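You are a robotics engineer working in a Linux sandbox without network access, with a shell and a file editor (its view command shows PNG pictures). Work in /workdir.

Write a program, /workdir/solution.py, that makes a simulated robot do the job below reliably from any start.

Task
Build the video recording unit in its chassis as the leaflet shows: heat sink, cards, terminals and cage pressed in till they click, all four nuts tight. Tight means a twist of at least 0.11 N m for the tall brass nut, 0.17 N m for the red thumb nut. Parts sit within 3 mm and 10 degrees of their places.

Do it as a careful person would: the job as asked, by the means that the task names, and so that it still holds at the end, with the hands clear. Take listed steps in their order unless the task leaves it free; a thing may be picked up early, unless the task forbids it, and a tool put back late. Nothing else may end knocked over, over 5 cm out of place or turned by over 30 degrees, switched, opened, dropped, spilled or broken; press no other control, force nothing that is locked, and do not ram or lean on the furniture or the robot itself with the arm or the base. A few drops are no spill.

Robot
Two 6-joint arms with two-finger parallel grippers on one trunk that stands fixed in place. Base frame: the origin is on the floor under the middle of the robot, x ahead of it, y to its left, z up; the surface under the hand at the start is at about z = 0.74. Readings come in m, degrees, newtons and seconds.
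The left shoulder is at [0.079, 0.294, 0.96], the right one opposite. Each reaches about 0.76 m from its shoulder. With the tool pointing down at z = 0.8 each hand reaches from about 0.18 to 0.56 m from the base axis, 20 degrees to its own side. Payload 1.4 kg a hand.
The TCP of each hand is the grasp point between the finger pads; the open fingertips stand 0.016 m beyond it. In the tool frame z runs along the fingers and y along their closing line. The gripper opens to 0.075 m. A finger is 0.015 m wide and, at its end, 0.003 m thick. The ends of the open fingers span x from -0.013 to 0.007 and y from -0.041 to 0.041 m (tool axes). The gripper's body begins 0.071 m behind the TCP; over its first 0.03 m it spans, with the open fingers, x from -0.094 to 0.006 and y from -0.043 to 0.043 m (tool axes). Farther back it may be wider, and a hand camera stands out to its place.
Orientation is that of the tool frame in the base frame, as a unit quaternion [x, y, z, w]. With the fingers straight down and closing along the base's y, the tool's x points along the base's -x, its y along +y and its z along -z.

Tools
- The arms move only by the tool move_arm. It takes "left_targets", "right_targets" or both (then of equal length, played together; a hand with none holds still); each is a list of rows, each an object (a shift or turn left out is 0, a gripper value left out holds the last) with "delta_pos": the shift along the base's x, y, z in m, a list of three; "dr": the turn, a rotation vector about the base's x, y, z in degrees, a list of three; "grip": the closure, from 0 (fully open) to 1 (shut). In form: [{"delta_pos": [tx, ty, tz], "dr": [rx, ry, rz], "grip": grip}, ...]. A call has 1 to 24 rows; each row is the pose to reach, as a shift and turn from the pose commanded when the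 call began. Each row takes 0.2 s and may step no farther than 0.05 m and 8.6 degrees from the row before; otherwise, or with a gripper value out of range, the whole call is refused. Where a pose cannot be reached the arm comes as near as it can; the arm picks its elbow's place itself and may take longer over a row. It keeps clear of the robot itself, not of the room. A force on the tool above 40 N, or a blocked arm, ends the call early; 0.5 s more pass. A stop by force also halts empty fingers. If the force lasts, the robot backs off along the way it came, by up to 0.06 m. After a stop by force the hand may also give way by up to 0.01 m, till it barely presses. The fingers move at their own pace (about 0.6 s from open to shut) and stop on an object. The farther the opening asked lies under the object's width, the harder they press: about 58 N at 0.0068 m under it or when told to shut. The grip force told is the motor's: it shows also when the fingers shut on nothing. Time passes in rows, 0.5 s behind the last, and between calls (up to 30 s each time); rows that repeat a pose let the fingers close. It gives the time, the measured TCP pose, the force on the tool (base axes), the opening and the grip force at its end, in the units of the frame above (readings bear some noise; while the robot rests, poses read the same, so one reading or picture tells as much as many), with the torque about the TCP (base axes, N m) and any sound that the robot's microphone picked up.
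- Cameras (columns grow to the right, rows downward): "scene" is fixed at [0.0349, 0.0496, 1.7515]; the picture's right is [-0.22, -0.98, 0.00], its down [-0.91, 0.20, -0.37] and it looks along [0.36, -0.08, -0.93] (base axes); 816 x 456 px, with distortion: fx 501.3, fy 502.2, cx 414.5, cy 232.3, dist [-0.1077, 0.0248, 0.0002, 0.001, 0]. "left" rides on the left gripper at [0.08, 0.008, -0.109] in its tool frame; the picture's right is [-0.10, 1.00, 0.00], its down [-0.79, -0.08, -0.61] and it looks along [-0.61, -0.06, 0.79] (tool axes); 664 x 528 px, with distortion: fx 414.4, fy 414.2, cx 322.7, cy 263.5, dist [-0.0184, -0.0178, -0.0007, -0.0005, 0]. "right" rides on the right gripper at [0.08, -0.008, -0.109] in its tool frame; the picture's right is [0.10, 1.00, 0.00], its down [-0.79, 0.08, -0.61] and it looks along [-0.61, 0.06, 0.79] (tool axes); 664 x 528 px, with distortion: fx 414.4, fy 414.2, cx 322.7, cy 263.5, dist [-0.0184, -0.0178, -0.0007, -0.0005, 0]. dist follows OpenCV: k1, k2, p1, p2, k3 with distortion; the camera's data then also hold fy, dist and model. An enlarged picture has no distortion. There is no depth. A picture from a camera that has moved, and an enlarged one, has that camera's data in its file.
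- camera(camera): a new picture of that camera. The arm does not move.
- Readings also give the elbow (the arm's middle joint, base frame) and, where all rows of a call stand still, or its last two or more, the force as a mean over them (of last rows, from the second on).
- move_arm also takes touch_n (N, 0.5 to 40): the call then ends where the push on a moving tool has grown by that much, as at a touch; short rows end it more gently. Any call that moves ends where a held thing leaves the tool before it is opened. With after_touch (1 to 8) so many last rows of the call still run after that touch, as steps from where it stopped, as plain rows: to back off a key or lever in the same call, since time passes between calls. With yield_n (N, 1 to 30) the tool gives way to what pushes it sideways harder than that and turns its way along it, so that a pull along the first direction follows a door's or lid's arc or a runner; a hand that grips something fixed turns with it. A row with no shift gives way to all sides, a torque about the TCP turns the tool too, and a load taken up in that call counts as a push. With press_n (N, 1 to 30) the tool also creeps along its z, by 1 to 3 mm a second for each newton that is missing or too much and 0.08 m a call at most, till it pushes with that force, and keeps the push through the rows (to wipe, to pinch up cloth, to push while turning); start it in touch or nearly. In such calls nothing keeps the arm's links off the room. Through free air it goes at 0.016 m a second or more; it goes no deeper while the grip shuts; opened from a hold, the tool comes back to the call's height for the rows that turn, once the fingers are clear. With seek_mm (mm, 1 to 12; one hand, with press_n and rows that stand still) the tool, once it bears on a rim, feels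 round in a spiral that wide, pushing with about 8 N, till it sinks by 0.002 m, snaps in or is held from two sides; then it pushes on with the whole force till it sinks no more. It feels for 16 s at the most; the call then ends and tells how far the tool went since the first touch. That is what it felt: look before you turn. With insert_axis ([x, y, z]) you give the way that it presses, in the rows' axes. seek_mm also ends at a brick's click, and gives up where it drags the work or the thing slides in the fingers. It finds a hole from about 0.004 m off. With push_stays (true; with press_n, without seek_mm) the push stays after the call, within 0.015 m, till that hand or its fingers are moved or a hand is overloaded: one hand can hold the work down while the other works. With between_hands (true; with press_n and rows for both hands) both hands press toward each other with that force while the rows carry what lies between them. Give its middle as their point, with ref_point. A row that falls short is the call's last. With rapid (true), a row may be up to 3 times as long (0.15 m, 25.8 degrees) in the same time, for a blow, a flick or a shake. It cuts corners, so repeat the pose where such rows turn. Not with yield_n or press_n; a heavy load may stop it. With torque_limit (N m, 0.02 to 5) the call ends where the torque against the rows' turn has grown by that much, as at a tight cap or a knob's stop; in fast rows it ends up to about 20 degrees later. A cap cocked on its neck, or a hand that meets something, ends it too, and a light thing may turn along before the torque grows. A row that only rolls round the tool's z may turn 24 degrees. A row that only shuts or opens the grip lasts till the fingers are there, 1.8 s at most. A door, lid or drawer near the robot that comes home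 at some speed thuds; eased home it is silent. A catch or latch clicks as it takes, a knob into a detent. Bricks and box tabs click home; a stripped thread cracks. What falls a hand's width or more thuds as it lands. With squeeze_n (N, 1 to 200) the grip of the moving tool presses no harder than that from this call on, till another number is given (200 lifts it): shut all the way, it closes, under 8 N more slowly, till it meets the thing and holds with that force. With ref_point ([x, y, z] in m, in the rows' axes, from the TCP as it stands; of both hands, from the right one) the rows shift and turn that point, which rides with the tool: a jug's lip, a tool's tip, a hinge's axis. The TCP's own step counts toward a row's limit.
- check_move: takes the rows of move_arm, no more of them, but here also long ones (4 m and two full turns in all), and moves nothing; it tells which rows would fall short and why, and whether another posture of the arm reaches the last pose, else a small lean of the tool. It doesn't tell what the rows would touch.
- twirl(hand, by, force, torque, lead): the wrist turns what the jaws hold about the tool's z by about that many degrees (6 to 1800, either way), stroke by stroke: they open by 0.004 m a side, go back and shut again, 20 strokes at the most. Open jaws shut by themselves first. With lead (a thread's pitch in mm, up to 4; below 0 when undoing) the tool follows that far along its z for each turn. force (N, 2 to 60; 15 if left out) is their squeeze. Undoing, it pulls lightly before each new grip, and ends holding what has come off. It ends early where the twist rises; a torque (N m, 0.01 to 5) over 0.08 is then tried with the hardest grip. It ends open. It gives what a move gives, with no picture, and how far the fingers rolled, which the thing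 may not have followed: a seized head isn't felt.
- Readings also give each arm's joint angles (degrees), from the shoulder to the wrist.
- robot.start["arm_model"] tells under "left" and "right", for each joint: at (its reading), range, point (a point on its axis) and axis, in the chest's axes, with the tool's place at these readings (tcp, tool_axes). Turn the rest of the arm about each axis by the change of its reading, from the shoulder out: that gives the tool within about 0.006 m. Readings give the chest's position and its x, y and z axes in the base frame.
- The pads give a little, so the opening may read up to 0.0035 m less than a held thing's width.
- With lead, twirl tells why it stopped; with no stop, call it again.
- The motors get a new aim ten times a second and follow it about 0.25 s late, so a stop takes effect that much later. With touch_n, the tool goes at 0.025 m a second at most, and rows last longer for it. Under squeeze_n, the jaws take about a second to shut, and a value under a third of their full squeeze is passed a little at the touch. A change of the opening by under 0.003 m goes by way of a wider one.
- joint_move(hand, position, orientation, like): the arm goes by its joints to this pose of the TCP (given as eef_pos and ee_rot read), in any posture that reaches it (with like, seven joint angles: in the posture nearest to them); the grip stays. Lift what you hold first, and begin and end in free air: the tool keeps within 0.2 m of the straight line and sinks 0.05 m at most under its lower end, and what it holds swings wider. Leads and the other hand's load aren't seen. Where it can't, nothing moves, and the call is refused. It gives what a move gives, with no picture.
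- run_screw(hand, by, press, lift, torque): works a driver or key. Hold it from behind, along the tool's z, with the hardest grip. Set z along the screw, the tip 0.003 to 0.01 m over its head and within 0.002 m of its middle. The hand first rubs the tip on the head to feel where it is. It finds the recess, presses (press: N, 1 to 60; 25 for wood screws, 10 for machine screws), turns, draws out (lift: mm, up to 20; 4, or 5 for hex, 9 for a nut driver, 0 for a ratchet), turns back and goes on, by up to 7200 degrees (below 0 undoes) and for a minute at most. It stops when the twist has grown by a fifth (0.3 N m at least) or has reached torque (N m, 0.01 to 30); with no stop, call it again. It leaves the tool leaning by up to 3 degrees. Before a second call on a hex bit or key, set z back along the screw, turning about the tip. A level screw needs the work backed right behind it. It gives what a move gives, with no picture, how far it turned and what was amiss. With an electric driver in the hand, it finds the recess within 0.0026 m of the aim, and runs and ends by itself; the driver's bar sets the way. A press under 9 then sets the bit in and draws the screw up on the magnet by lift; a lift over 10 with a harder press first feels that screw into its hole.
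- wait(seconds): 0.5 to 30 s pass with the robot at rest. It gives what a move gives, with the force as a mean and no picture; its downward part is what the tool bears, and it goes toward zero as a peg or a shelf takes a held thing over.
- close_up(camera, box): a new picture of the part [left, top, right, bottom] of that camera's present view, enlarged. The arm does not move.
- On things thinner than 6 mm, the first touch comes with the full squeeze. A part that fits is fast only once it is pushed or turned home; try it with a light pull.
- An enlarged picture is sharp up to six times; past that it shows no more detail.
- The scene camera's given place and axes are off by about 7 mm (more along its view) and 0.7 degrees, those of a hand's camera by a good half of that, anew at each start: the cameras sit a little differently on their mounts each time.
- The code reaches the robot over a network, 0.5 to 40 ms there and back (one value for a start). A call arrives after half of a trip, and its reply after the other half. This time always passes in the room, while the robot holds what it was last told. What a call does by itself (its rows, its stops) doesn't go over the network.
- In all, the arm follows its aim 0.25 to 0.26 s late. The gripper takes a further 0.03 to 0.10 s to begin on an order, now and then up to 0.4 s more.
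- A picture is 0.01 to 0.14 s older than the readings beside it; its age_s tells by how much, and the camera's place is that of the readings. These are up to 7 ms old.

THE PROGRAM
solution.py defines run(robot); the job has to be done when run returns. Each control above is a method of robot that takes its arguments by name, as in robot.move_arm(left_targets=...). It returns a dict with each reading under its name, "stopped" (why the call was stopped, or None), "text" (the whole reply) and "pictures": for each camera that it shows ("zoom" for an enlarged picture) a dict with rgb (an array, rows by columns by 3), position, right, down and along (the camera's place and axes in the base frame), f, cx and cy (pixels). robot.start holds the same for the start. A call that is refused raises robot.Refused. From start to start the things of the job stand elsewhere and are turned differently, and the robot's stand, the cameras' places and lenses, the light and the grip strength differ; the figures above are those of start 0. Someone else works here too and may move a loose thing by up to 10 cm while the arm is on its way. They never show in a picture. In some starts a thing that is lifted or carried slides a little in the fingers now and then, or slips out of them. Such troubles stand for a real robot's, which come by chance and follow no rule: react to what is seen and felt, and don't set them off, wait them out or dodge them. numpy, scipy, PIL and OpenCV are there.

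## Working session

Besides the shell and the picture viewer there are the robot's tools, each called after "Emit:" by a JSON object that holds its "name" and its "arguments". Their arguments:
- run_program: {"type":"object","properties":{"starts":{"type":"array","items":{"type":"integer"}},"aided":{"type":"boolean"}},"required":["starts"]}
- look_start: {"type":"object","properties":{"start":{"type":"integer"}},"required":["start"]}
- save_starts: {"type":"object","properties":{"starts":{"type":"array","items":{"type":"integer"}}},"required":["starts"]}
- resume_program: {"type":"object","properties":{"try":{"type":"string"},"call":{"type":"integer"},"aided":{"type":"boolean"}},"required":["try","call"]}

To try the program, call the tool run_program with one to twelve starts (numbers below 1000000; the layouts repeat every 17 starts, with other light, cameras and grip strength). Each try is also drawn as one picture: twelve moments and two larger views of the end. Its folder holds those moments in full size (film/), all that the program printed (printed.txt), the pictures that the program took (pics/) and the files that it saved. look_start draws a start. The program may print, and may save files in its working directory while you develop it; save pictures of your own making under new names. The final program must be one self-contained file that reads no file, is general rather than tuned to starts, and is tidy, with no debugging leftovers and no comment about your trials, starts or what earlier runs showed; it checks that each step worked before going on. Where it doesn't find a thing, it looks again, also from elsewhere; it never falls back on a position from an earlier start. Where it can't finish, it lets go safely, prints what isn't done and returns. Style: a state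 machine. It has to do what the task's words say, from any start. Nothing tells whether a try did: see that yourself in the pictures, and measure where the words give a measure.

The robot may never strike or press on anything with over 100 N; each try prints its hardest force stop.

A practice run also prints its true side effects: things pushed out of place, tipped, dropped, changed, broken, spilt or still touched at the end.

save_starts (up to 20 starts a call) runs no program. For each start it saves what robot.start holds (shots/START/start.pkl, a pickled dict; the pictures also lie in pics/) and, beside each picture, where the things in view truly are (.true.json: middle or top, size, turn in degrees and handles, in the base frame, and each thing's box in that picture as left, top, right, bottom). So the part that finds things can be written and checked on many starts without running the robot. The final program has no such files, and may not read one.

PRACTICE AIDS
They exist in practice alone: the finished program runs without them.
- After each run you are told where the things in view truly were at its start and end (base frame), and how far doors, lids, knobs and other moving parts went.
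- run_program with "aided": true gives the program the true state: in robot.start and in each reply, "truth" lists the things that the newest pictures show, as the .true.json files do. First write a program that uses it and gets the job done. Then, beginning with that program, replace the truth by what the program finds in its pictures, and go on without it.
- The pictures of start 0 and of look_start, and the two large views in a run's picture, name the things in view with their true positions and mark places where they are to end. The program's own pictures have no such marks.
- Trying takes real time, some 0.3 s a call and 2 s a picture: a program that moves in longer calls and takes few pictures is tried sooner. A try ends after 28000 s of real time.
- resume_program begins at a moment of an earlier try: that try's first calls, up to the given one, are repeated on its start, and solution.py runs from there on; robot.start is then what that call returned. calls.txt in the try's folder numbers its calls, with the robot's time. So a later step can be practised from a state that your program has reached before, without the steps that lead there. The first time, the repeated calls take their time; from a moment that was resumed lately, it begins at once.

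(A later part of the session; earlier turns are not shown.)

```bash
cd /workdir && cat src/k_plan.py
```

```text
# ---------------------------------------------------------------------------------------------- choosing grasps

# Where each part may be gripped: closing axis, the box between the two faces, and what such a grip costs extra.
HANDLES = {
    "board": [(1, (-12, 6), (-30, -18), (2, 14.7), 0), (0, (-12, 6), (-30, -18), (2, 14.7), 0.5),
              (1, (-12, 12), (37.8, 46.2), (2, 8.6), 3), (0, (-42.2, -33.8), (-16, 16), (2, 8.7), 3)],
    "brass nut": [(1, (-0.5, 0.5), (-8, 8), (13.5, 21.5), 0)],
    "red nut": [(1, (-0.5, 0.5), (-12, 12), (5.5, 13.5), 0)],
    "coin cell": [(1, (-7.5, 7.5), (-1.6, 1.6), (2, 19), 0)],
    "heat sink": [(1, (-16, 16), (-16, 16), (0, 18.3), 0), (0, (-16, 16), (-16, 16), (0, 18.3), 0.7)],
    "power card": [(1, (-8, 8), (-5, 5), (10.8, 28.8), 0), (0, (-21, 21), (-1, 1), (0, 32), 0.5)],
    "memory card": [(1, (-1, 1), (-27, 27), (0, 28), 0.5), (0, (-2.2, 2.2), (-12, 12), (10, 25), 0)],
    "terminal": [(1, (-5, 5), (-12, 12), (6, 18), 0), (0, (-5, 5), (-12, 12), (6, 18), 0)],
    "fan": [(1, (-5, 5), (-20, 20), (0, 40), 0), (0, (-5, 5), (-20, 20), (0, 40), 0.5)],
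    "filter": [(1, (-1.5, 1.5), (-20, 20), (0, 56), 0.5), (0, (-1.5, 1.5), (-15, 15), (42, 56), 0)],
    "cage": [(1, (-22, 22), (-1.9, 1.9), (20, 40), 0), (1, (-20, 20), (-27, 27), (5, 22), 2)],
    "disk": [(1, (-25, 25), (-7.5, 7.5), (40, 70), 0)],
    "lid": [(0, (-14, 14), (-24, 24), (66, 83), 0)]}
# More handles, for parts that lie awkwardly.
SPARE_HANDLES = {
    "brass nut": [(2, (-4, 4), (-4, 4), (0, 22), 2)], "red nut": [(2, (-4, 4), (-4, 4), (0, 14), 2)],
    "coin cell": [(0, (-10, 10), (-1.6, 1.6), (9.5, 10.5), 2)], "heat sink": [(2, (-16, 16), (-16, 16), (0, 18.3), 1)],
    "power card": [(2, (-12, 12), (-1, 1), (0, 32), 1)], "memory card": [(2, (-1, 1), (-14, 14), (0, 28), 1)],
    "terminal": [(2, (-3, 3), (-11, 11), (0, 18), 1)], "filter": [(2, (-1.5, 1.5), (-14, 14), (0, 56), 1)],
    "disk": [(2, (-25, 25), (-7.5, 7.5), (0, 70), 2), (1, (20, 50), (-7.5, 7.5), (40, 70), 2)]}
# The axes that may point up when a part is laid down on the way, and the holders that keep it upright.
RESTS = {"board": [Z], "brass nut": [Z, X, -Z], "red nut": [Z, X, -Z], "coin cell": [Y], "heat sink": [Z, X, Y],
         "power card": [Y], "memory card": [X], "terminal": [Z, X, Y], "fan": [Z, X], "filter": [X], "cage": [Z, Y],
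         "disk": [X], "lid": [Z]}
STANDS = {"power card": ["power card"], "memory card": ["memory card"], "coin cell": ["coin cell"], "filter": ["filter"],
          "disk": ["disk a", "disk b"]}
LEAST_ROOM, REGRASP = 0.2, 6.0


class Grips:
    """Tool poses in a part's frame, with their widths and costs. Those of a group have the same orientation.
    Bold grips are more, and they make do with narrower margins."""

    def __init__(self, bold, poses, width, cost, group):
        self.poses, self.width, self.cost, self.group = map(np.array, (poses, width, cost, group))
        self.first = np.flatnonzero(np.diff(self.group, prepend=-1))
        self.bold, self.pick_gap, self.release_gap = (bold, 1.5, 0.2) if bold else (bold, 3.0, 0.8)

    def least(self, values):
        return np.minimum.reduceat(values, self.first)

    def shell(self, side, width, rough):
        return hand_shell(side, width, rough) * np.float32([1, 1, 1, 0.35 if self.bold else 1])


@functools.lru_cache(2)
def grips_of(kind, bold=False):
    """All ways to lay the finger pads on a handle; a wide patch of contact near the part's middle is cheap."""
    rows, depths = [], (3, 4.5) * bold + (6, 8, 10, 12.5, 15, 18, 22, 27)
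    for axis, *ranges, extra in HANDLES[kind] + SPARE_HANDLES.get(kind, []) * bold:
        closing, start = np.eye(3)[axis], -Z if axis < 2 else X
        face = np.array(list(itertools.product(*([np.mean(r)] if k == axis else np.linspace(*r, int(np.ptp(r)) + 1)
                                                 for k, r in enumerate(ranges)))))
        middle = face.mean(0)
        for sign, turn in itertools.product((1, -1), range(0, 360, 3 if axis < 2 else 9)):
            z = spin(turn * closing) @ start
            if z[2] > -0.4 and kind in ALWAYS_UPRIGHT or turn and kind == "coin cell" and axis == 1:
                continue
            R = np.array([np.cross(sign * closing, z), sign * closing, z]).T
            local = (face - middle) @ R
            places = np.array([(x, 0, local[:, 2].min() + depth - 16) for depth in depths for x in (-6, -3, 0, 3, 6, 10, 14)])
            x, z = (local[:, k] - places[:, k, None] for k in (0, 2))
            on = (x < FINGER_FRONT - 1.5) & (z < 14.5 + bold) & (z > -12) & (x > FINGER[0][1] + 2 - bold + 0.87 * (z - 16))
            count = np.maximum(on.sum(1), 1)
            centre = on @ face / count[:, None]
            spread = np.sqrt(np.maximum(on @ (face ** 2).sum(1) / count - (centre ** 2).sum(1), 1e-6))
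            off, rim = np.linalg.norm(np.cross(centre - middle, start), axis=1), np.abs((on * x).sum(1) / count + 2)
            cost = (2.6 / spread) ** 2 + (off / 7) ** 2 + (rim / 9) ** 2 + 0.9 * np.maximum(6 - (on * (16 - z)).max(1), 0) * bold
            group = rows[-1][3] + 1 if rows else 0
            rows += [(pose(middle + R @ p, R), np.ptp(ranges[axis]), extra + c, group) for p, c in zip(places, cost) if c < 4.5 + 4 * bold]
    return Grips(bold, *zip(*rows))


def twins(kind, T):
    """The poses in which a part looks just as at T. The side that is up counts as its top."""
    middle = MODELS[kind].middle
    if kind not in ROUND:
        poses = np.array([T @ pose(middle - S @ middle, S) for S in SYMMETRIES.get(kind, HALF_TURN[:1])])
        return poses[poses[:, 2, 2] > poses[:, 2, 2].max() - 0.4]
    poses = np.array([T @ turned(HERE, a * ROUND[kind], middle) for a in range(360)])
    if kind == "coin cell":
        return poses[::3]
    if abs(T[2, 2]) > 0.94:
        return poses[::10]
    level = np.abs(poses[:180, 2, 1]).argmin()
    return poses[(level + np.add.outer((0, 180), (0, -12, 12, -24, 24, -36, 36)).ravel()) % 360]


def like(kind, T, other):
    """The pose nearest to another one in which a part looks just as at T."""
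    if kind not in ROUND:
        return min(twins(kind, T), key=lambda twin: gap(twin, other)[1])
    middle, axis, now = MODELS[kind].middle, T[:3, :3] @ ROUND[kind], other[:3, :3] @ ROUND[kind]
    R = spin(swing(now, axis if axis @ now > 0 or kind != "coin cell" else -axis)) @ other[:3, :3]
    return pose(apply(T, middle) - R @ middle, R)


def slack(poses, point, tilts, lifts=(0,)):
    """The poses, also tilted about a point and raised, and what each of these departures costs."""
    turns = [0 * X] + [sign * a * axis for a in tilts for axis in (X, Y) for sign in (1, -1)]
    ways = list(itertools.product(poses, turns, lifts))
    return (np.array([shifted(turned(T, turn, point), lift * Z) for T, turn, lift in ways]),
            np.array([0.7 * np.linalg.norm(turn) + 0.6 * lift for _, turn, lift in ways]))


def posture_cost(arm, tools):
    """Joints near their limits, a leaning hand and a camera that looks along the table all cost."""
    spare = arm.reach(tools)
    lean, sight = (np.degrees(np.arccos(np.clip(-tools[..., 2, :3] @ axis, -1, 1))) for axis in (Z, arm.mount[:3, 2]))
    cost = (np.maximum(12 - spare, 0) / 6) ** 2 + (lean / 60) ** 2 + (np.maximum(sight - 55, 0) / 22) ** 2
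    return np.where((spare > LEEWAY) & (lean < 70), cost, np.inf)


def room_cost(room):
    return np.where(room > LEAST_ROOM, (np.maximum(3 - room, 0) / 1.4) ** 2, np.inf)


class Site:
    """What it costs an arm to hold a part at any of some poses, and lift above them, with each grip.
    The costs start as lower bounds."""

    def __init__(self, arm, relief, grips, poses, gap_, wanted=True, extra=0.0, lift=0.0):
        self.arm, self.relief, self.grips, self.poses, self.gap = arm, relief, grips, poses, gap_
        self.base = np.full((len(poses), len(grips.cost)), np.inf)
        for row, T, more in zip(self.base, poses, np.broadcast_to(extra, len(poses))):
            tools = T @ grips.poses[grips.first]
            slope = np.degrees(np.arcsin(np.abs(tools[:, 2, 1]).clip(0, 1)))
            rough = np.where((slope < 32) & (leeway(arm.readings(tools)) > -6) & (tools[:, 2, 2] < -0.3), (slope / 16) ** 2, np.inf)
            some = np.flatnonzero(np.isfinite(rough[grips.group]) & wanted)
            row[some] = posture_cost(arm, T @ grips.poses[some]) + rough[grips.group[some]] + more
            if lift:
                row[some] += np.clip(1 - arm.reach(shifted(T, lift * Z) @ grips.poses[some]), 0, 12)
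        self.cost, self.sure = self.base.copy(), ~np.isfinite(self.base)
        self.measure(*np.nonzero(~self.sure), True)

    def measure(self, k, i, rough=False):
        for width in np.unique(self.grips.width[i]):
            some = (self.grips.width[i] == width) & ~self.sure[k, i]
            a, b = k[some], i[some]
            room = self.relief.room(self.poses[a] @ self.grips.poses[b], self.grips.shell(self.arm.side, width + 2 * self.gap, rough))
            self.cost[a, b] = self.base[a, b] + room_cost(room)
            self.sure[a, b] = not rough


class InHand:
    """Stands for the site where a part was taken: only the grip nearest to the one that holds it is open."""

    def __init__(self, arm, grips):
        self.grips, self.poses = grips, [HERE]
        self.cost = np.full((1, len(grips.cost)), np.inf)
        self.sure = np.ones(self.cost.shape, bool)
        if arm.load:
            tools = np.array([inv(T) @ arm.T for T in twins(arm.load.kind, arm.T @ arm.load.T)])[:, None, :3]
            apart = (((tools - grips.poses[:, :3]) * (30, 30, 30, 1)) ** 2).sum((2, 3))
            self.cost[0, apart.min(0).argmin()] = 0

    def measure(self, k, i):
        pass


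def cheapest(sites, extra=0.0, bound=np.inf):
    """The cheapest grip that serves at all the sites: its cost, its number and the part's pose at each site."""
    for batch in range(20, 400, 10):
        total = sites[0].grips.cost + extra + sum(site.cost.min(0) for site in sites)
        best = np.argsort(total)[:batch]
        best = best[total[best] < bound]
        choices = [site.cost[:, best].argmin(0) for site in sites]
        sure = np.all([site.sure[k, best] for site, k in zip(sites, choices)], 0)
        if not len(best):
            break
        n = sure.argmax()
        if sure[n] and total[best[n]] < total[best[0]] + 0.3:
            return total[best[n]], best[n], [site.poses[k[n]] for site, k in zip(sites, choices)]
        for site, k in zip(sites, choices):
            site.measure(k, best)
    return np.inf, None, None


def on_ground(model, R):
    """The pose with that orientation in which the part touches z = 0 with its middle over the origin."""
    return pose(-(R @ model.middle) * (1, 1, 0) - (model.corners @ R[2]).min() * Z, R)


class Rest:
    """One way of putting a part down, and the places (frames on the ground) where there is room for it."""

    def __init__(self, kind, relief, rng, up=None, holder=None):
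        model, R = MODELS[kind], np.eye(3) if holder else spin(swing(up, Z))
        self.model, self.holder, self.T = model, holder, on_ground(model, R)
        angles = np.array([(0, 0, 0)] + [a * axis for axis in (X, Y) for a in (-6, -3, 3, 6)], float)
        angles = angles[:1] if model.radius > 45 else angles * (0.7 if holder else 1)
        self.leans = np.array([on_ground(model, spin(a) @ R) for a in angles])
        self.leans[:, :2, 3] *= not holder
        self.lean_costs = (np.linalg.norm(angles, axis=1) / (3 if holder else 5)) ** 2
        if holder:
            self.places = np.array([pose((*HOLDERS[holder][0], 0), R) for R in HALF_TURN])
            if (relief.height(self.places[:1, :3, 3]) > 1).any():
                self.places = self.places[:0]
            return
        corners = apply(self.T, model.corners)
        foot = np.array([(x, y, 0) for x, y in itertools.product(
            *(np.linspace(a, b, int((b - a) / 9) + 2) for a, b in zip(corners.min(0)[:2], corners.max(0)[:2])))])
        if kind == "lid":
            foot = foot[(np.abs(foot) == np.abs(foot).max(0))[:, :2].any(1)]
        count = int(np.interp(model.radius, (40, 70, 130), (4000, 12000, 60000)))
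        places = np.tile(HERE, (count, 1, 1))
        places[:, :3, :3] = Rotation.from_rotvec(np.outer(rng.integers(0, 24, count) * 15, Z), degrees=True).as_matrix()
        places[:, :2, 3] = rng.uniform((TABLE_FRONT + 25, -335), (90, 390), (count, 2))
        places[:, 2, 3] = ground(places[:, :3, 3])
        for points in (foot[[0, -1]], foot[::7], foot):
            points = points @ places[:, :3, :3].transpose(0, 2, 1) + places[:, None, :3, 3]
            edge = np.min([ground(points + 9 * d) for d in (X, -X, Y, -Y)], 0)
            flat = (relief.height(points, 5) < points[..., 2] + 0.5) & (edge == points[..., 2]) & (points[..., 0] > TABLE_FRONT + 15)
            places = places[flat.all(1)]
        self.places = places[:450]

    def ground_costs(self, grips):
        """For each grip: what the ground and the part itself make it cost to take the part up, and to put it down."""
        costs = []
        for T in self.leans:
            tools, cost = T @ grips.poses, np.full(len(grips.cost), np.inf)
            for width in np.unique(grips.width):
                some = (grips.width == width) & (np.abs(tools[:, 2, 1]) < 0.02) & (tools[:, 2, 2] < -0.3)
                shell = grips.shell("left", width, True)
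                cost[some] = room_cost((tools[some, 2, :3] @ shell[:, :3].T - shell[:, 3]).min(1) + tools[some, 2, 3])
            costs.append(cost)
        up, relief = np.full(len(grips.cost), np.inf), Relief([(self.model, self.T)], alone=True)
        for width, rough in itertools.product(np.unique(grips.width), (True, False)):
            some = (grips.width == width) & np.isfinite(costs[0] if rough else up)
            up[some] = room_cost(relief.room(self.T @ grips.poses[some], grips.shell("left", width + 2 * grips.pick_gap, rough)))
        return up, np.min(costs + self.lean_costs[:, None], 0)

    def place_costs(self, arm, relief, grips, useful):
        """Rough costs for each place and each useful group of grips."""
        costs = np.full((len(self.places), len(grips.first)), np.inf)
        tools = self.places[:, None] @ self.T @ grips.poses[grips.first[useful]]
        some = posture_cost(arm, tools)
        free = np.isfinite(some)
        tools = tools[free]
        tools[:, 2, 3] += 6
        some[free] += np.where(relief.room(tools, hand_shell(arm.side, 30, True)[::5]) > 0, 0, np.inf)
        costs[:, useful] = some
        return costs


class Move:
    """An arm takes a part at start, with the tool at pick, and holds it with the tool at grip (both in the part's
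    frame). It carries the part to end: its seat, a holder or the ground. Let go there, the part comes to rest."""

    def __init__(self, side, grips, number, thing, start, end, onto, rest):
        self.side, self.grip, self.width = side, grips.poses[number], grips.width[number]
        self.start, self.end, self.onto, self.rest = like(thing.kind, thing.T, start), end, onto, rest
        self.pick = inv(self.start) @ start @ self.grip


def rests_of(kind, before, relief, rng):
    """The ways to put a part down. The holder that it stood in before is none of them."""
    rests = [Rest(kind, relief, rng, up=up) for up in RESTS[kind]]
    rests += [Rest(kind, before, rng, holder=name) for name in STANDS.get(kind, ())]
    return [rest for rest in rests if len(rest.places)]


def plan(bench, arms, thing, seat, prices, rng):
    """The next move that brings a part toward its seat. prices: extra costs for each arm, a regrasp and a direct move."""
    least, move = plan_with(grips_of(thing.kind), bench, arms, thing, seat, prices, rng)
    if least > 20:
        cost, other = plan_with(grips_of(thing.kind, True), bench, arms, thing, seat, prices, rng)
        if cost + 7 < least:
            return cost + 7, other
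    return least, move


def plan_with(grips, bench, arms, thing, goal, prices, rng):
    relief, loose = bench.relief(thing), grips.bold and thing.kind[-3:] != "nut"
    starts, askew = slack(twins(thing.kind, thing.T), thing.middle, (4, 8, 12)[:3 if thing.kind == "lid" else loose] * grips.bold)
    goals, awry = slack(twins(thing.kind, pose(goal.place)), goal.place, (3,) * loose,
                        (0, min(goal.depth - 2.5, 6))[:1 + (loose and not goal.fastening)])
    pick = {side: Site(arm, bench.relief(), grips, starts, grips.pick_gap, extra=prices[side] + askew)
            if thing in bench.things else InHand(arm, grips) for side, arm in arms.items()}
    seat = {side: Site(arm, relief, grips, goals, grips.release_gap, extra=awry, lift=goal.headroom) for side, arm in arms.items()}
    least, move = np.inf, None
    for side in arms:
        cost, number, poses = cheapest([pick[side], seat[side]], prices["direct"], least)
        if cost < least:
            least, move = cost, Move(side, grips, number, thing, *poses, "seat", pose(goal.place))
    debug(f"  direct {least:.1f}; pick", [round(cheapest([s])[0], 1) for s in pick.values()], "seat", [round(cheapest([s])[0], 1) for s in seat.values()])  #d
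    step = prices["regrasp"]
    if least < step + 3:
        return least, move
    rests = rests_of(thing.kind, bench.relief(), relief, rng)
    grounds = [rest.ground_costs(grips) for rest in rests]
    tables = [{side: rest.place_costs(arm, relief, grips, np.isfinite(grips.least(down))) for side, arm in arms.items()}
              for rest, (_, down) in zip(rests, grounds)]

    def over_places(table, costs):
        return np.min([(table[side] + grips.least(grips.cost + costs[side])).min(1) for side in arms], 0)

    onward = {side: np.full(len(grips.cost), np.inf) for side in arms}
    for again in range(3):
        ahead = [over_places(table, {side: up + np.minimum(seat[side].cost.min(0), onward[side]) for side in arms})
                 for table, (up, _) in zip(tables, grounds)]
        for side in arms if again < 2 and rests else ():
            onward[side] = step + prices["delay"] + np.min([down + (table[side] + value[:, None]).min(0)[grips.group]
                                              for table, value, (_, down) in zip(tables, ahead, grounds)], 0)
    offers = sorted((total, n, j) for n, (table, value, (_, down)) in enumerate(zip(tables, ahead, grounds))
                    for j, total in enumerate(step + value + over_places(table, {s: down + pick[s].cost.min(0) for s in arms})))
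    good = 0
    for total, n, j in offers[:70]:
        if total > least - 0.5 or good >= 12:
            break
        rest, (up, down) = rests[n], grounds[n]
        place, first, then = rest.places[j], (np.inf, None), np.inf
        for side, arm in arms.items():
            site = Site(arm, relief, grips, place @ rest.leans, grips.pick_gap, np.isfinite(down + pick[side].cost.min(0)), rest.lean_costs)
            cost, number, poses = cheapest([pick[side], site], bound=min(first[0], least - step))
            if cost < first[0]:
                first = cost, Move(side, grips, number, thing, *poses, rest.holder or "ground", place @ rest.T)
        for side, arm in arms.items() if first[1] else ():
            site = Site(arm, relief, grips, (place @ rest.T)[None], grips.pick_gap, np.isfinite(up), 0.5 * (side != first[1].side))
            then = min(then, cheapest([site, seat[side]], up, then)[0])
            then = min(then, cheapest([site], up + onward[side], then)[0])
        good += np.isfinite(then)
        if first[0] + step + then < least:
            least, move = first[0] + step + then, first[1]
    return least, move
```

```bash
cd /workdir && cat src/l_hands.py src/m_nuts.py
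```

```text
# ------------------------------------------------------------------------------------------- taking and putting

SQUEEZE, EMPTY = 50.0, 0.6


def within_reach(arm, T, point=(0, 0, 0)):
    """The tool pose, leant about a point of the tool as little as the arm needs to take it."""
    waist = np.radians(arm.readings(T)[0])
    poses = np.array([turned(T, sign * a * at(np.sin(waist), -np.cos(waist), 0), apply(T, point))
                      for a in np.arange(0, 25, 0.5) for sign in (1, -1)])
    spare = np.minimum(arm.reach(poses), LEEWAY / 2)
    return poses[spare.argmax()]


def above(arm, relief, T, least, shell, room):
    """The lowest tool pose, at least so high above T, at which a shell has that much room."""
    for height in np.arange(least, 160, 4):
        lifted = within_reach(arm, shifted(T, height * Z))
        if relief.room(lifted[None], shell)[0] > room:
            break
    return lifted


def widest_gap(arm, relief, T, width, most):
    """How far each finger can stand off a part without coming near other things."""
    gaps = np.arange(1.0, min(most, (WIDEST - width) / 2) + 0.1, 0.5)
    rooms = np.array([relief.room(T[None], hand_shell(arm.side, width + 2 * g))[0] for g in gaps])
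    return gaps[np.argmax(np.minimum(gaps, rooms + 0.5) + 0.01 * gaps)]


def way_down(arm, relief, T, height):
    """The sideways shift that leaves the hand and its load the most room as they come down to a height over T."""
    shifts = np.array([0 * X] + [r * spin(a * Z) @ X for r in (4, 8) for a in range(0, 360, 45)])
    rooms = [relief.room(np.array([shifted(T, shift + h * Z) for h in np.arange(height, height + 90, 12)]), arm.shell()).min()
             for shift in shifts]
    return shifts[np.argmax(np.minimum(rooms, 6) - 0.1 * np.linalg.norm(shifts, axis=1))]


def feasible(arm, relief, T, width):
    """Whether the arm can take a tool pose with the fingers that far apart."""
    return arm.reach(T[None])[0] > 0.5 and relief.room(T[None], hand_shell(arm.side, width) * np.float32([1, 1, 1, 0]))[0] > -0.3


def rise(arm, height):
    arm.settle(within_reach(arm, shifted(arm.T, height * Z)), 5, 2)


def look_at(bench, arm, thing):
    """A picture enlarged to the place where a part was last known to lie."""
    return bench.look(arm, around(thing.middle, 1.4 * thing.model.radius + 5))[0]


def descend(arm, tool, height):
    """Comes straight down to a tool pose from that high above it."""
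    arm.settle(within_reach(arm, shifted(tool, height * Z)))
    arm.glide([tool], 5.0)
    for _ in range(2):
        if arm.miss(tool)[2] > -3.5 and np.abs(arm.miss(tool)).max() > 1.3:
            arm.glide([tool])
    debug(f"  at grip: miss {arm.miss(tool).round(1)} {gap(tool, arm.T)[1]:.1f} force {arm.force}")  #d
    if np.abs(arm.miss(tool)).max() > 3:
        raise Trouble("the fingers did not get round the part")


def shut_on(arm, width):
    return max(width - 4, 0.25 * width) < arm.width < width + 2.5


def take(bench, arm, thing, move):
    """From above the part: goes down round it, shuts the fingers and lifts it."""
    tool, model = move.start @ move.pick, thing.model
    arm.opening = move.width + 2 * widest_gap(arm, bench.relief(thing), tool, move.width, 6)
    tips = apply(tool, [(x, 0, FINGER[0][0]) for x in (FINGER[0][1], FINGER_FRONT)])[:, 2].min()
    descend(arm, tool, apply(move.start, model.corners)[:, 2].max() + 6 - tips)
    x, _, z, _, turn, _ = difference(inv(move.start @ move.grip) @ arm.T, HERE)
    arm.close(SQUEEZE)
    debug(f"  closed: width {arm.width:.1f} of {move.width:.1f} squeeze {arm.squeeze} miss {arm.miss(tool).round(1)}")  #d
    askew = angle(move.pick[:3, 1], move.grip[:3, 1])
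    if not shut_on(arm, move.width + 0.2 * askew):
        raise Trouble(f"the fingers did not close on the {thing.kind}")
    bench.things.remove(thing)
    arm.load = Thing(thing.kind, inv(move.grip @ pose((x, 0, z), spin(turn * Y))))
    arm.anchor = arm.load.T
    rise(arm, 22 + 0.017 * askew * model.radius)


def look_at_load(bench, arm):
    """Learns from one pair of pictures where the arm is and how the part sits in its fingers.
    Tells whether the part has slid from where the fingers took it."""
    load, model, T = arm.load, arm.load.model, arm.T
    if arm.width < EMPTY:
        raise Trouble(f"the {load.kind} has slipped out")
    view, _ = bench.look(arm, around(apply(T, load.middle), 1.3 * model.radius + 14))
    covers = arm.cover()[:1] + bench.covers(view.T[:3, 3], apply(T, load.middle), model.radius + 10)
    view.T, covers = arm.mount, [(other, inv(arm.T) @ where) for other, where in covers]
    blurs, tcp = (1.2, 0.8, 0.5, 0.3, max(0.22, model.radius / 300)), np.zeros(3)
    found = fit(model, [view], load.T, trust((1.2, 0.3, 1.2), (1.5, 2.5, 1.5)), blurs, covers, tcp, arm.anchor)
    starts = slide(model, view, [turned(load.T, a * Y, tcp) for a in range(-30, 31, 6)], 14, 0.7, covers)[:3]
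    other = max([found] + [fit(model, [view], start, trust((5, 0.4, 5), (1.5, 12, 1.5)), blurs, covers, tcp, arm.anchor)
                           for _, start in starts], key=lambda f: f.score)
    slid = other.score > found.score + 0.06 and evidence(model, other, view, covers) > 1.15 * evidence(model, found, view, covers)
    debug(f"  held {found.score:.2f}/{other.score:.2f} e{evidence(model, found, view, covers):.0f}/{evidence(model, other, view, covers):.0f} from anchor {difference((other if slid else found).T @ inv(arm.anchor), HERE).round(1)}", "SLID" * slid)  #d
    load.T = other.T if slid else found.T
    arm.anchor = load.T if slid else arm.anchor
    snap(f"held {found.score:.2f}/{other.score:.2f}", view, [(model, load.T), (bench.unit(), inv(arm.T))], covers + [(model, load.T)])  #d
    return slid


def foot_of(arm):
    """The point of the tool's frame that is level with the load's lowest point and under its middle."""
    held, model = arm.T @ arm.load.T, arm.load.model
    return apply(inv(arm.T), [*apply(held, model.middle)[:2], apply(held, model.corners)[:, 2].min()])


def hold_at(arm, goal, height=0.0):
    """The tool pose that holds the load so far above a pose."""
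    return shifted(like(arm.load.kind, goal, arm.T @ arm.load.T), height * Z) @ inv(arm.load.T)


def load_offset(arm, goal):
    """The shift and turn by which the load is off a pose."""
    held = arm.T @ arm.load.T
    return difference(held, like(arm.load.kind, goal, held))


def push(arm, T, force, slant=0.0):
    """Presses the load down with a force, slanted by a share of the hand's lean, while the tool keeps to T."""
    foot = foot_of(arm)
    done = arm.steer([arm.posture(T, force * unit(slant * T[:3, 2] - (1 - slant) * Z), foot)], 0, 0)
    debug(f"   push {force:.0f}: off {(-arm.miss(T, foot)).round(1)} turn {difference(arm.T, T)[3:].round(1)} F {arm.force} w {arm.width:.1f} {arm.heard}")  #d
    return done


def wiggle(arm, T, force, sideways):
    """Rubs the load round a pose under a light push, so that it finds its way in."""
    foot = foot_of(arm)
    pulls = [spin(a * Z) @ X * sideways * min(a / 360, (1080 - a) / 120, 1) for a in range(60, 1081, 60)]
    arm.steer([arm.posture(T, pull - force * Z, foot) for pull in pulls], 0)
    debug(f"   wiggle: off {(-arm.miss(T, foot)).round(1)} turn {difference(arm.T, T)[3:].round(1)} {arm.heard}")  #d


def withdraw(bench, arm):
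    """Rises clear with empty fingers and opens them."""
    arm.unload()
    arm.settle(above(arm, bench.relief(), arm.T, 20, hand_shell(arm.side, WIDEST), 3), 5, 2)
    arm.open(WIDEST)


def part_fingers(bench, arm, but=None):
    """Stops pressing and opens the fingers as far as there is room."""
    arm.steer([arm.q], 0)
    width = arm.width + 1.2
    arm.open(width + 2 * widest_gap(arm, bench.relief(but), arm.T, width, 5))


def let_go(bench, arm):
    """Opens the fingers. Gives the part as it should now lie."""
    thing = Thing(arm.load.kind, arm.T @ arm.load.T)
    arm.unload()
    part_fingers(bench, arm)
    bench.things.append(thing)
    return thing

# ----------------------------------------------------------------------------------------------- turning the nuts

STROKE_STEP, LONGEST_STROKE, NUT_GAP, NUT_SQUEEZE = 3.75, 105.0, 3.0, 44.0
TIGHT = {"brass nut": 0.11, "red nut": 0.17}
THREAD, FREE_TURN = 4.5, 1800


class Stroke:
    """The tool poses of a clockwise turn about a nut's axis, and the arm that makes it."""

    def __init__(self, arm, tools, width, nut):
        self.arm, self.tools, self.width, self.nut = arm, tools, width, nut
        self.degrees = STROKE_STEP * (len(tools) - 1)

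    def postures(self, order, force=(0, 0, 0)):
        tools = self.tools[::order]
        steps = sorted({1, *range(1, len(tools), 2), len(tools) - 1})
        return [self.arm.posture(tools[k], force, apply(inv(tools[k]), self.nut)) for k in steps]

    def regrip(self):
        """Opens the fingers, turns back round the nut and shuts them."""
        arm = self.arm
        if arm.slipped:
            stopped_at = arm.T
            arm.open(self.width + 2 * NUT_GAP)
            arm.learn_aim(stopped_at)
            debug("   after slip", difference(arm.T, stopped_at).round(1))  #d
        aims = [arm.aim] + arm.rows(self.postures(-1))
        if not arm.send(aims + aims[-1:] * 2, [self.width + 2 * NUT_GAP] * (len(aims) + 1) + [0], squeeze_n=NUT_SQUEEZE):
            raise Trouble("the arm was stopped at the nut")

    def turn(self, stages=1):
        """Turns the nut in so many stages, or till the fingers slip. Gives the twist (N m) that it bears after each."""
        arm, postures, twists = self.arm, np.array(self.postures(1, -1.5 * Z)), []
        if not shut_on(arm, self.width):
            raise Trouble("the fingers did not close on the nut")
        for stage in np.array_split(postures, min(stages, len(postures))):
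            if not arm.steer(stage) and not arm.slipped:
                raise Trouble("the arm was stopped at the nut")
            twists.append(arm.moment[2] + np.cross(arm.T[:3, 3] - self.nut, arm.force)[2] / 1000)
            if arm.slipped:
                break
        return np.array(twists)


def longest_run(free):
    """The indices of the longest unbroken run of true values round a circle."""
    ends = np.flatnonzero(np.diff(np.r_[0, free, free, 0])).reshape(-1, 2)
    return np.arange(*max(ends, key=np.ptp, default=(0, 0)))[:len(free)] % len(free)


def best_stroke(arms, relief, kind, place, prices):
    """The longest and safest turn that one of the arms can make at a nut."""
    grips, most = grips_of(kind), int(LONGEST_STROKE / STROKE_STEP) + 1
    nuts = np.array([pose(place, spin(-a * Z)) for a in np.arange(0, 360, STROKE_STEP)])
    useful = (grips.poses[:, 2, 2] < -0.5) & (grips.poses[:, 1, 1] > 0) & (grips.group % 2 == 0)
    useful &= grips.cost < grips.least(grips.cost)[grips.group] + 0.35
    best, stroke = 0, None
    for (side, arm), number in itertools.product(arms.items(), np.flatnonzero(useful)):
        tools, width = nuts @ grips.poses[number], grips.width[number]
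        spare = arm.reach(tools) - LEEWAY
        for rough in (True, False):
            if (spare > 0).sum() * STROKE_STEP + 30 < best:
                spare[:] = 0
            room = relief.room(tools[spare > 0], hand_shell(side, width + 2 * NUT_GAP, rough))
            spare[spare > 0] = np.minimum(spare[spare > 0], 3 * (room - 0.7))
        for least, bonus in ((0, 0), (2, 12), (5, 24), (10, 30)):
            run = longest_run(spare > least)
            run = run[max(len(run) - most, 0) // 2:][:most]
            worth = STROKE_STEP * (len(run) - 1) + bonus - 10 * (grips.cost[number] + prices[side])
            if len(run) > 3 and worth > best:
                best, stroke = worth, Stroke(arm, tools[run], width, np.array(place))
    return stroke
```

```bash
cd /workdir && cat src/p_job.py
```

```text
# ------------------------------------------------------------------------------------------------ state machine

class Seat:
    """Where a part belongs and how it is made fast. It enters at the height of the mouth, which is depth above
    its place, and it has to come straight down through the headroom."""

    def __init__(self, kind, place, mouth, fastening=None, headroom=0):
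        self.kind, self.place, self.fastening = kind, np.array(place, float), fastening
        self.depth = mouth - self.place[2]
        self.headroom = max(headroom, self.depth + 6)

    def holds(self, T, leniency=1.0):
        """Whether a part at T sits here; a nut may stand higher on its thread."""
        model, seated = MODELS[self.kind], pose(self.place)
        T = like(self.kind, T, seated)
        off = apply(T, model.middle) - apply(seated, model.middle)
        off[2] -= np.clip(off[2], 0, THREAD * (self.fastening == "thread"))
        return np.linalg.norm(off) < leniency * (2 + model.radius / 80) and gap(T, seated)[1] < 6.5 * leniency


TOP = BOARD_Z + PCB
LEAFLET = [Seat("board", BOARD_AT, STUD_TOP), *(Seat("brass nut", (*stud, TOP), STUD_TOP, "thread") for stud in STUDS),
           Seat("coin cell", (-6, -5, TOP), 18.7), Seat("heat sink", (6, 39, 12.6), 14.6, "click"),
           Seat("power card", (20, 77, TOP), 18.6, "click"), Seat("memory card", (-28, 27, TOP), 18.7, "click"),
           *(Seat("terminal", (46, y, TOP), 17.4, "click") for y in (57, 25)),
           Seat("fan", (-48, 40, FLOOR_Z), 20), Seat("filter", (-58, 40, FLOOR_Z), 19.7),
           Seat("cage", (0, -60, FLOOR_Z), 15, "click"), *(Seat("disk", (0, y, 8.7), 28) for y in (-44, -76)),
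           Seat("lid", (0, 0, LID_Z), LID_Z + POST_TOP - SHOULDER_Z, headroom=POST_TOP - LID_Z + 6),
           *(Seat("red nut", (*post, LID_Z + LID_HEIGHT), POST_TOP, "thread") for post in POSTS)]


# Where a part is aimed at in successive tries: along the camera's line of sight and across it.
DITHER = ((0, 0), (1.5, 0), (-1.5, 0), (0, 0), (0, 1.3), (0, -1.3), (2.6, 0), (-2.6, 0))


class State(enum.Enum):
    FIND_KIT = "find_kit"
    SURVEY = "survey"
    NEXT_STEP = "next_step"
    SEARCH = "search"
    LOCATE = "locate"
    PLAN = "plan"
    APPROACH = "approach"
    GRIP = "grip"
    CARRY = "carry"
    ALIGN = "align"
    LOWER = "lower"
    PRESS = "press"
    RELEASE = "release"
    INSPECT = "inspect"
    REACH_NUT = "reach_nut"
    TURN_NUT = "turn_nut"
    TEST_NUT = "test_nut"
    RECOVER = "recover"
    GIVE_UP = "give_up"
    FINISH = "finish"
    DONE = "done"


class Progress:
    """How far one step of the leaflet has got."""

    def __init__(self):
        self.thing = self.move = self.origin = self.lost_at = self.stroke = self.free_twist = None
        self.aside, self.fast = np.zeros(3), False
        self.looks = self.plans = self.regrasps = self.troubles = self.misgrips = self.misfits = self.misfits_before = 0
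        self.strokes = self.turned = self.firm = 0


class Job:
    """Each state is a method that does one step, checks it and returns the next state."""

    def __init__(self, robot):
        self.robot, self.state, self.rng = robot, State.FIND_KIT, np.random.default_rng(0)
        self.arms, self.arm, self.bench = {}, None, None
        self.todo, self.now = list(LEAFLET), Progress()

    def step(self):
        try:
            self.state = getattr(self, self.state.value)()
        except (Trouble, self.robot.Refused, np.linalg.LinAlgError) as trouble:
            debug(f"TROUBLE in {self.state.value}: {trouble}")  #d
            self.now.troubles += 1
            self.now.misgrips += self.state is State.GRIP
            self.now.misfits += self.state in (State.LOWER, State.PRESS)
            self.state = {State.GIVE_UP: State.FINISH, State.FINISH: State.DONE}.get(self.state, State.RECOVER)

    @property
    def seat(self):
        return self.todo[0]

    @property
    def depth(self):
        """How far above the end of the move the part begins to enter its place."""
        move = self.now.move
        if move.onto == "seat":
            return self.seat.depth - (apply(move.end, MODELS[self.seat.kind].middle) - apply(move.rest, MODELS[self.seat.kind].middle))[2]
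        return HOLDERS[move.onto][2] if move.onto in HOLDERS else 0

    def park(self, arm):
        travel(arm, self.bench.relief() if arm is self.arm else self.bench.fog(), PARK * (SIDES[arm.side], 1, 1, 1, 1, 1))

    def use(self, arm):
        """Lets this arm work: the other one gets out of its way, and the first time its errors are learnt."""
        if arm is not self.arm:
            self.park(next(other for other in self.arms.values() if other is not arm))
            self.arm = arm
        if arm.mount is arm.told_mount:
            measure_mount(arm)
        for _ in range(8):
            if arm.known:
                return
            postures = [sighting[0] for sighting in arm.calibration.sightings]
            travel(arm, self.bench.fog(), chassis_vantage(arm, self.bench.fog(), postures, self.rng))
            view, score = self.bench.look(arm)
            debug(f"{arm.side} sighting {score:.2f}")  #d
            if arm.known:
                self.bench.examine(arm, view)
        raise Trouble(f"the {arm.side} camera does not find the kit")

    def go_and_look(self, offer, loyalty, points=None):
        """Takes the arm with the best offer (tool pose and worth) there. Gives its picture and that worth."""
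        while True:
            offers = [(*offer(arm), arm) for arm in self.arms.values()]
            T, worth, arm = max(offers, key=lambda each: each[1] * (loyalty if each[2] is self.arm else 1))
            debug(f"search {arm.side} gains {[round(o[1]) for o in offers]} missing {[k for k in SIGNS if self.bench.missing(k)]}")  #d
            if T is None:
                raise Trouble("no place to look from")
            known = arm.known
            self.use(arm)
            if known:
                travel(arm, self.bench.fog(), T)
                return self.bench.look(arm, points)[0], max(each[1] for each in offers)

    def explore(self, interest):
        """Looks from where most of the interesting cells show. Gives how much that was worth."""
        self.now.looks += 1
        view, worth = self.go_and_look(lambda arm: self.bench.best_vantage(arm, interest, self.rng), 2.5)
        self.bench.examine(self.arm, view)
        return worth

    def lose(self, fallen_at=None):
        """The part is not where it was thought to lie, or it has fallen: it is sought round that place."""
        place = self.now.thing.middle if fallen_at is None else fallen_at
        self.bench.misses += [(self.seat.kind, place)] * (fallen_at is None)
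        self.bench.forget(self.now.thing)
        self.now.thing, self.now.lost_at, self.now.looks = None, place * (1, 1, 0), 0
        self.now.troubles += 1
        return State.SEARCH

    def find_kit(self):
        kit = find_kit(View(self.robot.start["pictures"]["scene"])).T
        self.arms = {side: Arm(self.robot, side, kit) for side in SIDES}
        self.arm, self.bench = self.arms["right"], Bench(kit)
        return State.SURVEY

    def survey(self):
        if not self.arms["left"].known:
            self.use(self.arms["left"])
        if any(map(self.bench.missing, SIGNS)) and self.now.looks < 12 and self.explore(np.ones(len(CELLS_SEARCHED))) > 25:
            return State.SURVEY
        return State.NEXT_STEP

    def next_step(self):
        self.now = Progress()
        debug("==", *([self.seat.kind, self.seat.place] if self.todo else ["all done"]))  #d
        return State.SEARCH if self.todo else State.FINISH

    def search(self):
        now, bench, kind = self.now, self.bench, self.seat.kind
        if now.troubles > 20 or now.looks > 24:
            return State.GIVE_UP
        if bench.loose(kind):
            now.thing = next((thing for thing in bench.loose(kind) if thing.aloft and not thing.located), None)
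            return State.LOCATE if now.thing else State.PLAN
        if now.looks == 10:
            bench.misses = []
        interest = np.ones(len(CELLS_SEARCHED))
        if now.lost_at is not None:
            interest = 0.05 + 3 * np.exp(-0.5 * (np.linalg.norm(CELLS_SEARCHED - now.lost_at, axis=1) / 70) ** 2)
        if now.lost_at is None and now.looks < 6 or now.looks % 3 != 1:
            self.explore(interest)
        else:
            place = self.rng.choice(CELLS_SEARCHED) if now.lost_at is None else now.lost_at + (now.looks - 1) * self.rng.normal(0, 4, 3)
            place[2] = max(bench.base(place, 60), 0)
            now.looks += 1
            view, _ = self.go_and_look(lambda arm: bench.side_vantage(arm, place, 60, [eye for eye, _ in bench.looks], self.rng), 1.5)
            bench.examine(self.arm, view)
            if not bench.loose(kind):
                bench.rummage(self.arm, view, kind, place)
        return State.SEARCH

    def locate(self):
        """Measures a part from two sides."""
        thing, views, whites = self.now.thing, [], []
        place, radius = thing.middle, thing.model.radius
        while len(views) < 2:
            eyes = [view.T[:3, 3] for view in views]
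            views.append(self.go_and_look(lambda arm: self.bench.side_vantage(arm, place, radius, eyes, self.rng), 1.5,
                                          around(place, 1.6 * radius + 8))[0])
            whites.append(self.arm.white)
        found = self.bench.triangulate(thing, views, whites)
        debug(f"  located {found.score:.2f} c{found.colour:.2f} s{found.shown:.2f} at {found.T[:3, 3].round(1)} up {found.T[2, :3]}")  #d
        if found.score < 0.5 or found.colour < 0:
            return self.lose()
        thing.T, thing.located = found.T, True
        if self.seat.fastening != "click" and self.seat.holds(found.T, 3 if self.now.turned >= 720 else 1.15):
            return self.accept(found.T)
        return State.PLAN

    def plan(self):
        now, held = self.now, self.arm.load is not None
        prices = {side: 0.7 * (arm is not self.arm) for side, arm in self.arms.items()}
        prices.update(regrasp=REGRASP, delay=1 + 4 * now.regrasps, direct=60 * (held and now.misfits - now.misfits_before > 2))
        offers = [(*plan(self.bench, self.arms, thing, self.seat, prices, self.rng), thing)
                  for thing in ([now.thing] if now.thing else self.bench.loose(self.seat.kind))]
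        cost, move, now.thing = min(offers, key=lambda offer: offer[0])
        now.plans += 1
        if move is None and not held and not now.thing.located:
            return State.LOCATE
        if move is None or now.plans > 24:
            debug("no plan")  #d
            return State.GIVE_UP
        now.move, now.misfits_before = move, now.misfits
        debug(f"plan {cost:.1f} {move.side} w{move.width:.0f} lean {angle((move.start @ move.pick)[:3, 2], -Z):.0f}>{angle((move.end @ move.grip)[:3, 2], -Z):.0f} onto {move.onto} {now.thing.middle.round()} > {move.end[:3, 3].round()}")  #d
        return State.CARRY if held else State.APPROACH

    def approach(self):
        """Goes over the part and looks whether it still lies as planned."""
        thing, move = self.now.thing, self.now.move
        arm = self.arms[move.side]
        self.use(arm)
        arm.opening, relief = WIDEST, self.bench.relief()
        travel(arm, relief, above(arm, relief, move.start @ move.pick, 24, hand_shell(arm.side, WIDEST), 5))
        found = self.bench.identify(arm, look_at(self.bench, arm, thing), thing.kind, thing.middle, thing)
        planned = move.start
        shift, turn = gap(like(thing.kind, found.T, planned), planned, thing.model.middle)
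        debug(f"  seen {found.score:.2f} c{found.colour:.2f} s{found.shown:.2f} moved {shift:.1f} {turn:.1f}")  #d
        if found.score < 0.52 or found.colour < 0:
            return self.lose()
        if max(shift, turn) > 12 and not convincing(found):
            return State.LOCATE
        thing.T, move.start = found.T, like(thing.kind, found.T, planned)
        if shift < 12 and turn < 12 and feasible(arm, self.bench.relief(), move.start @ move.pick, move.width + 3):
            return State.GRIP
        return State.GRIP if shift < 2 and turn < 3 and self.now.plans % 3 == 0 else State.PLAN

    def grip(self):
        now = self.now
        now.origin, now.fast, now.turned = now.move.start, False, 0
        take(self.bench, self.arm, now.thing, now.move)
        return State.CARRY

    def carry(self):
        arm, relief, move = self.arm, self.bench.relief(), self.now.move
        tool = like(arm.load.kind, move.end, move.end @ move.grip @ arm.load.T) @ inv(arm.load.T)
        self.now.aside = way_down(arm, relief, tool, self.depth + 8)
        travel(arm, relief, above(arm, relief, shifted(tool, self.now.aside), self.depth + 10, arm.shell(), 4 + 0.06 * arm.load.model.radius))
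        return State.ALIGN

    def align(self):
        """Brings the part close over its place, by what the hand's camera shows of both."""
        arm, goal, height = self.arm, self.now.move.end, self.depth + 8
        for again in range(3):
            slid = look_at_load(self.bench, arm)
            if slid and not feasible(arm, self.bench.relief(), hold_at(arm, goal), arm.width + 1):
                return State.PLAN
            foot, high = foot_of(arm), load_offset(arm, goal)[2]
            start = within_reach(arm, hold_at(arm, goal, height), foot)
            if again == 2 or (np.divide(gap(start, arm.T, foot), (7, 2.5)) < 1).all():
                break
            if high > height + 12:
                arm.glide([within_reach(arm, shifted(hold_at(arm, goal, h), self.now.aside), foot) for h in (high, height)], 8, foot)
            arm.settle(start, 3, 2, foot)
        return State.LOWER

    def lower(self):
        """Sets the part down, and rubs it round where it meets the rim of its place."""
        arm, now, depth = self.arm, self.now, self.depth
        fastening = self.seat.fastening if now.move.onto == "seat" else None
        sight = unit((arm.T @ arm.mount)[:3, 2] * (1, 1, 0) + 0.01 * X)
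        goal = shifted(now.move.end, np.array([sight, np.cross(Z, sight)]).T @ DITHER[now.misfits % len(DITHER)])
        foot, bottom = foot_of(arm), THREAD * (fastening == "thread")
        arm.heard, level = "", max(depth - 6, bottom - 1, 0)
        arm.glide([within_reach(arm, hold_at(arm, goal, depth + 3), foot), hold_at(arm, goal, level)], 2.5, foot)
        debug(f"  lowered to {level:.1f}: {load_offset(arm, now.move.end).round(1)} {arm.heard}")  #d
        if now.move.onto == "ground":
            return State.RELEASE
        for again in range(2):
            if load_offset(arm, goal)[2] < depth - 3.5:
                arm.glide([hold_at(arm, goal, bottom)], 3, foot)
                level = bottom
            push(arm, hold_at(arm, goal, level), 2.5)
            if fastening == "click" and "snap" in arm.heard:
                return State.PRESS
            look_at_load(self.bench, arm)
            high = load_offset(arm, goal)[2]
            debug(f"  seen at {load_offset(arm, now.move.end).round(1)}")  #d
            if high < (depth - 3 if fastening else max(2, 0.45 * depth * again)) or again and fastening == "click":
                return State.PRESS if fastening == "click" else State.RELEASE
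            if not again:
                wiggle(arm, hold_at(arm, goal, high), 3, 2.5)
        raise Trouble(f"the {arm.load.kind} does not go in")

    def press(self):
        """Pushes harder and harder till the part clicks."""
        arm = self.arm
        tool = hold_at(arm, self.now.move.end)
        for force in range(6, 31, 3):
            if "snap" in arm.heard or not push(arm, tool, force, np.clip((force - 12) / 20, 0, 0.7)):
                break
        self.now.fast = "snap" in arm.heard
        if not self.now.fast:
            raise Trouble(f"the {arm.load.kind} does not click")
        return State.RELEASE

    def release(self):
        now = self.now
        now.thing = let_go(self.bench, self.arm)
        withdraw(self.bench, self.arm)
        now.thing.T, now.thing.aloft = now.move.rest, now.move.onto == "seat"
        now.regrasps += 1
        if now.fast:
            return self.accept(now.thing.T)
        return State.INSPECT if now.move.onto == "seat" else State.PLAN

    def inspect(self):
        """Looks whether the part sits in its place."""
        arm, thing, seat = self.arm, self.now.thing, self.seat
        play = THREAD / 2 * (seat.fastening == "thread")
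        thing.T = pose(seat.place + play * Z * (not self.now.fast))
        view = look_at(self.bench, arm, thing)
        covers = arm.cover() + self.bench.covers(view.T[:3, 3], thing.middle, 1.5 * thing.model.radius, thing)
        found = fit(thing.model, [view], thing.T, trust((0.8, 0.8, 1 + play), 2), blurs_for(thing.model)[1:], covers)
        judged(thing.model, found, view, covers, arm.white)
        snap(f"seated {found.score:.2f}", view, [(thing.model, found.T), (self.bench.unit(), HERE)], covers + [(thing.model, found.T)])  #d
        debug(f"  seated {found.score:.2f} c{found.colour:.2f} s{found.shown:.2f} n{found.count} off {difference(found.T, like(thing.kind, pose(seat.place), found.T)).round(1)}")  #d
        if found.score > 0.55 and found.colour > 0 and found.shown > 0.1 and seat.holds(found.T):
            return self.accept(found.T)
        return State.LOCATE

    def accept(self, T):
        """The part is in its place at T. A nut is done only when it is tight and has come down."""
        now, seat = self.now, self.seat
        if seat.fastening == "thread" and not (now.fast and T[2, 3] < seat.place[2] + 2.5):
            now.thing.T, now.fast, now.troubles = pose(seat.place + THREAD / 2 * Z), False, now.troubles + 1
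            return State.REACH_NUT if now.troubles < 20 else State.GIVE_UP
        now.thing.T, now.thing.seated = pose(seat.place), True
        self.todo.pop(0)
        return State.NEXT_STEP

    def reach_nut(self):
        """Puts the fingers round a nut that stands on its thread, with the longest turn ahead of them."""
        now, nut = self.now, self.now.thing
        prices = {side: 0.7 * (arm is not self.arm) for side, arm in self.arms.items()}
        stroke = now.stroke = best_stroke(self.arms, self.bench.relief(nut), nut.kind, nut.T[:3, 3], prices)
        if stroke is None:
            return State.GIVE_UP
        arm, relief, middle = stroke.arm, self.bench.relief(), len(stroke.tools) // 2
        debug(f"  stroke {arm.side} {stroke.degrees} lean {angle(stroke.tools[0][:3, 2], -Z):.0f}")  #d
        self.use(arm)
        travel(arm, relief, above(arm, relief, stroke.tools[middle], 20, hand_shell(arm.side, WIDEST), 4))
        look_at(self.bench, arm, nut)
        arm.opening = stroke.width + 2 * NUT_GAP
        descend(arm, stroke.tools[middle], 16)
        arm.glide(list(stroke.tools[middle::-1]))
        arm.close(NUT_SQUEEZE)
        twists = stroke.turn(8)
        now.free_twist, now.firm = min(np.median(twists), 0.12), 0
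        debug(f"  first twists {twists.round(2)} w {arm.width:.1f} sq {arm.squeeze}")  #d
        return State.TURN_NUT

    def turn_nut(self):
        now = self.now
        now.stroke.regrip()
        twist = now.stroke.turn()[0] - now.free_twist
        now.strokes, now.turned = now.strokes + 1, now.turned + now.stroke.degrees
        debug(f"   stroke {now.turned:.0f} twist {twist:.2f} off {difference(self.arm.T, now.stroke.tools[-1]).round(1)} sq {self.arm.squeeze} {self.arm.heard}")  #d
        if now.turned > 20 * 360:
            return State.GIVE_UP
        tight = TIGHT[self.seat.kind]
        due = now.turned > FREE_TURN and (twist > tight or now.strokes % 4 == 0)
        return State.TEST_NUT if due or twist > 2 * tight or self.arm.slipped else State.TURN_NUT

    def test_nut(self):
        """Turns in stages and reads the twist. The nut is tight when it bears enough in two turns running,
        or far more than that all through one."""
        now, tight = self.now, TIGHT[self.seat.kind]
        now.stroke.regrip()
        twists = now.stroke.turn(8) - now.free_twist
        now.turned += now.stroke.degrees
        now.firm = now.firm + 1 + (np.median(twists) > 1.5 * tight) if np.quantile(twists, 0.85) > 1.2 * tight else 0
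        debug(f"  test {now.turned:.0f} twists {twists.round(2)} sq {self.arm.squeeze} {self.arm.heard}")  #d
        if now.firm < 2:
            return State.TEST_NUT if now.firm else State.TURN_NUT
        now.fast, now.stroke = True, None
        part_fingers(self.bench, self.arm, now.thing)
        withdraw(self.bench, self.arm)
        return State.INSPECT

    def recover(self):
        """Gets the hand clear after a trouble and takes the step up again where that is safe."""
        arm, now = self.arm, self.now
        if now.troubles > 20:
            return State.GIVE_UP
        if not self.arms["left"].known:
            return State.SURVEY
        if arm.load and arm.width > EMPTY:
            rise(arm, self.depth + 8)
            return State.CARRY if now.misfits - now.misfits_before < 3 and now.troubles % 5 else State.PLAN
        dropped = arm.load and apply(arm.T, arm.load.middle)
        if arm.opening == 0 and arm.width > EMPTY:
            part_fingers(self.bench, arm, now.thing)
        withdraw(self.bench, arm)
        if dropped is not None:
            return self.lose(dropped)
        if now.stroke:
            now.stroke = None
            return State.INSPECT
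        if now.thing and (now.thing.aloft or now.misgrips % 3 == 2):
            return State.LOCATE
        return State.SEARCH

    def give_up(self):
        """Puts a held part back where it was taken and gets the hand clear."""
        arm, relief = self.arm, self.bench.relief()
        debug(f"GIVE UP {self.seat.kind}")  #d
        if arm.load and arm.width > EMPTY:
            tool = self.now.origin @ inv(arm.load.T)
            travel(arm, relief, above(arm, relief, tool, 25, arm.shell(), 4))
            arm.glide([tool], 4.0)
            let_go(self.bench, arm)
        elif arm.opening == 0:
            part_fingers(self.bench, arm, self.now.thing)
        withdraw(self.bench, arm)
        return State.FINISH

    def finish(self):
        self.park(self.arm)
        return State.DONE


def run(robot):
    np.empty(30_000_000, np.uint8)
    job = Job(robot)
    while job.state is not State.DONE:
        job.step()
    print("Not done: " + ", ".join(seat.kind for seat in job.todo) if job.todo else "The unit is built.")
```

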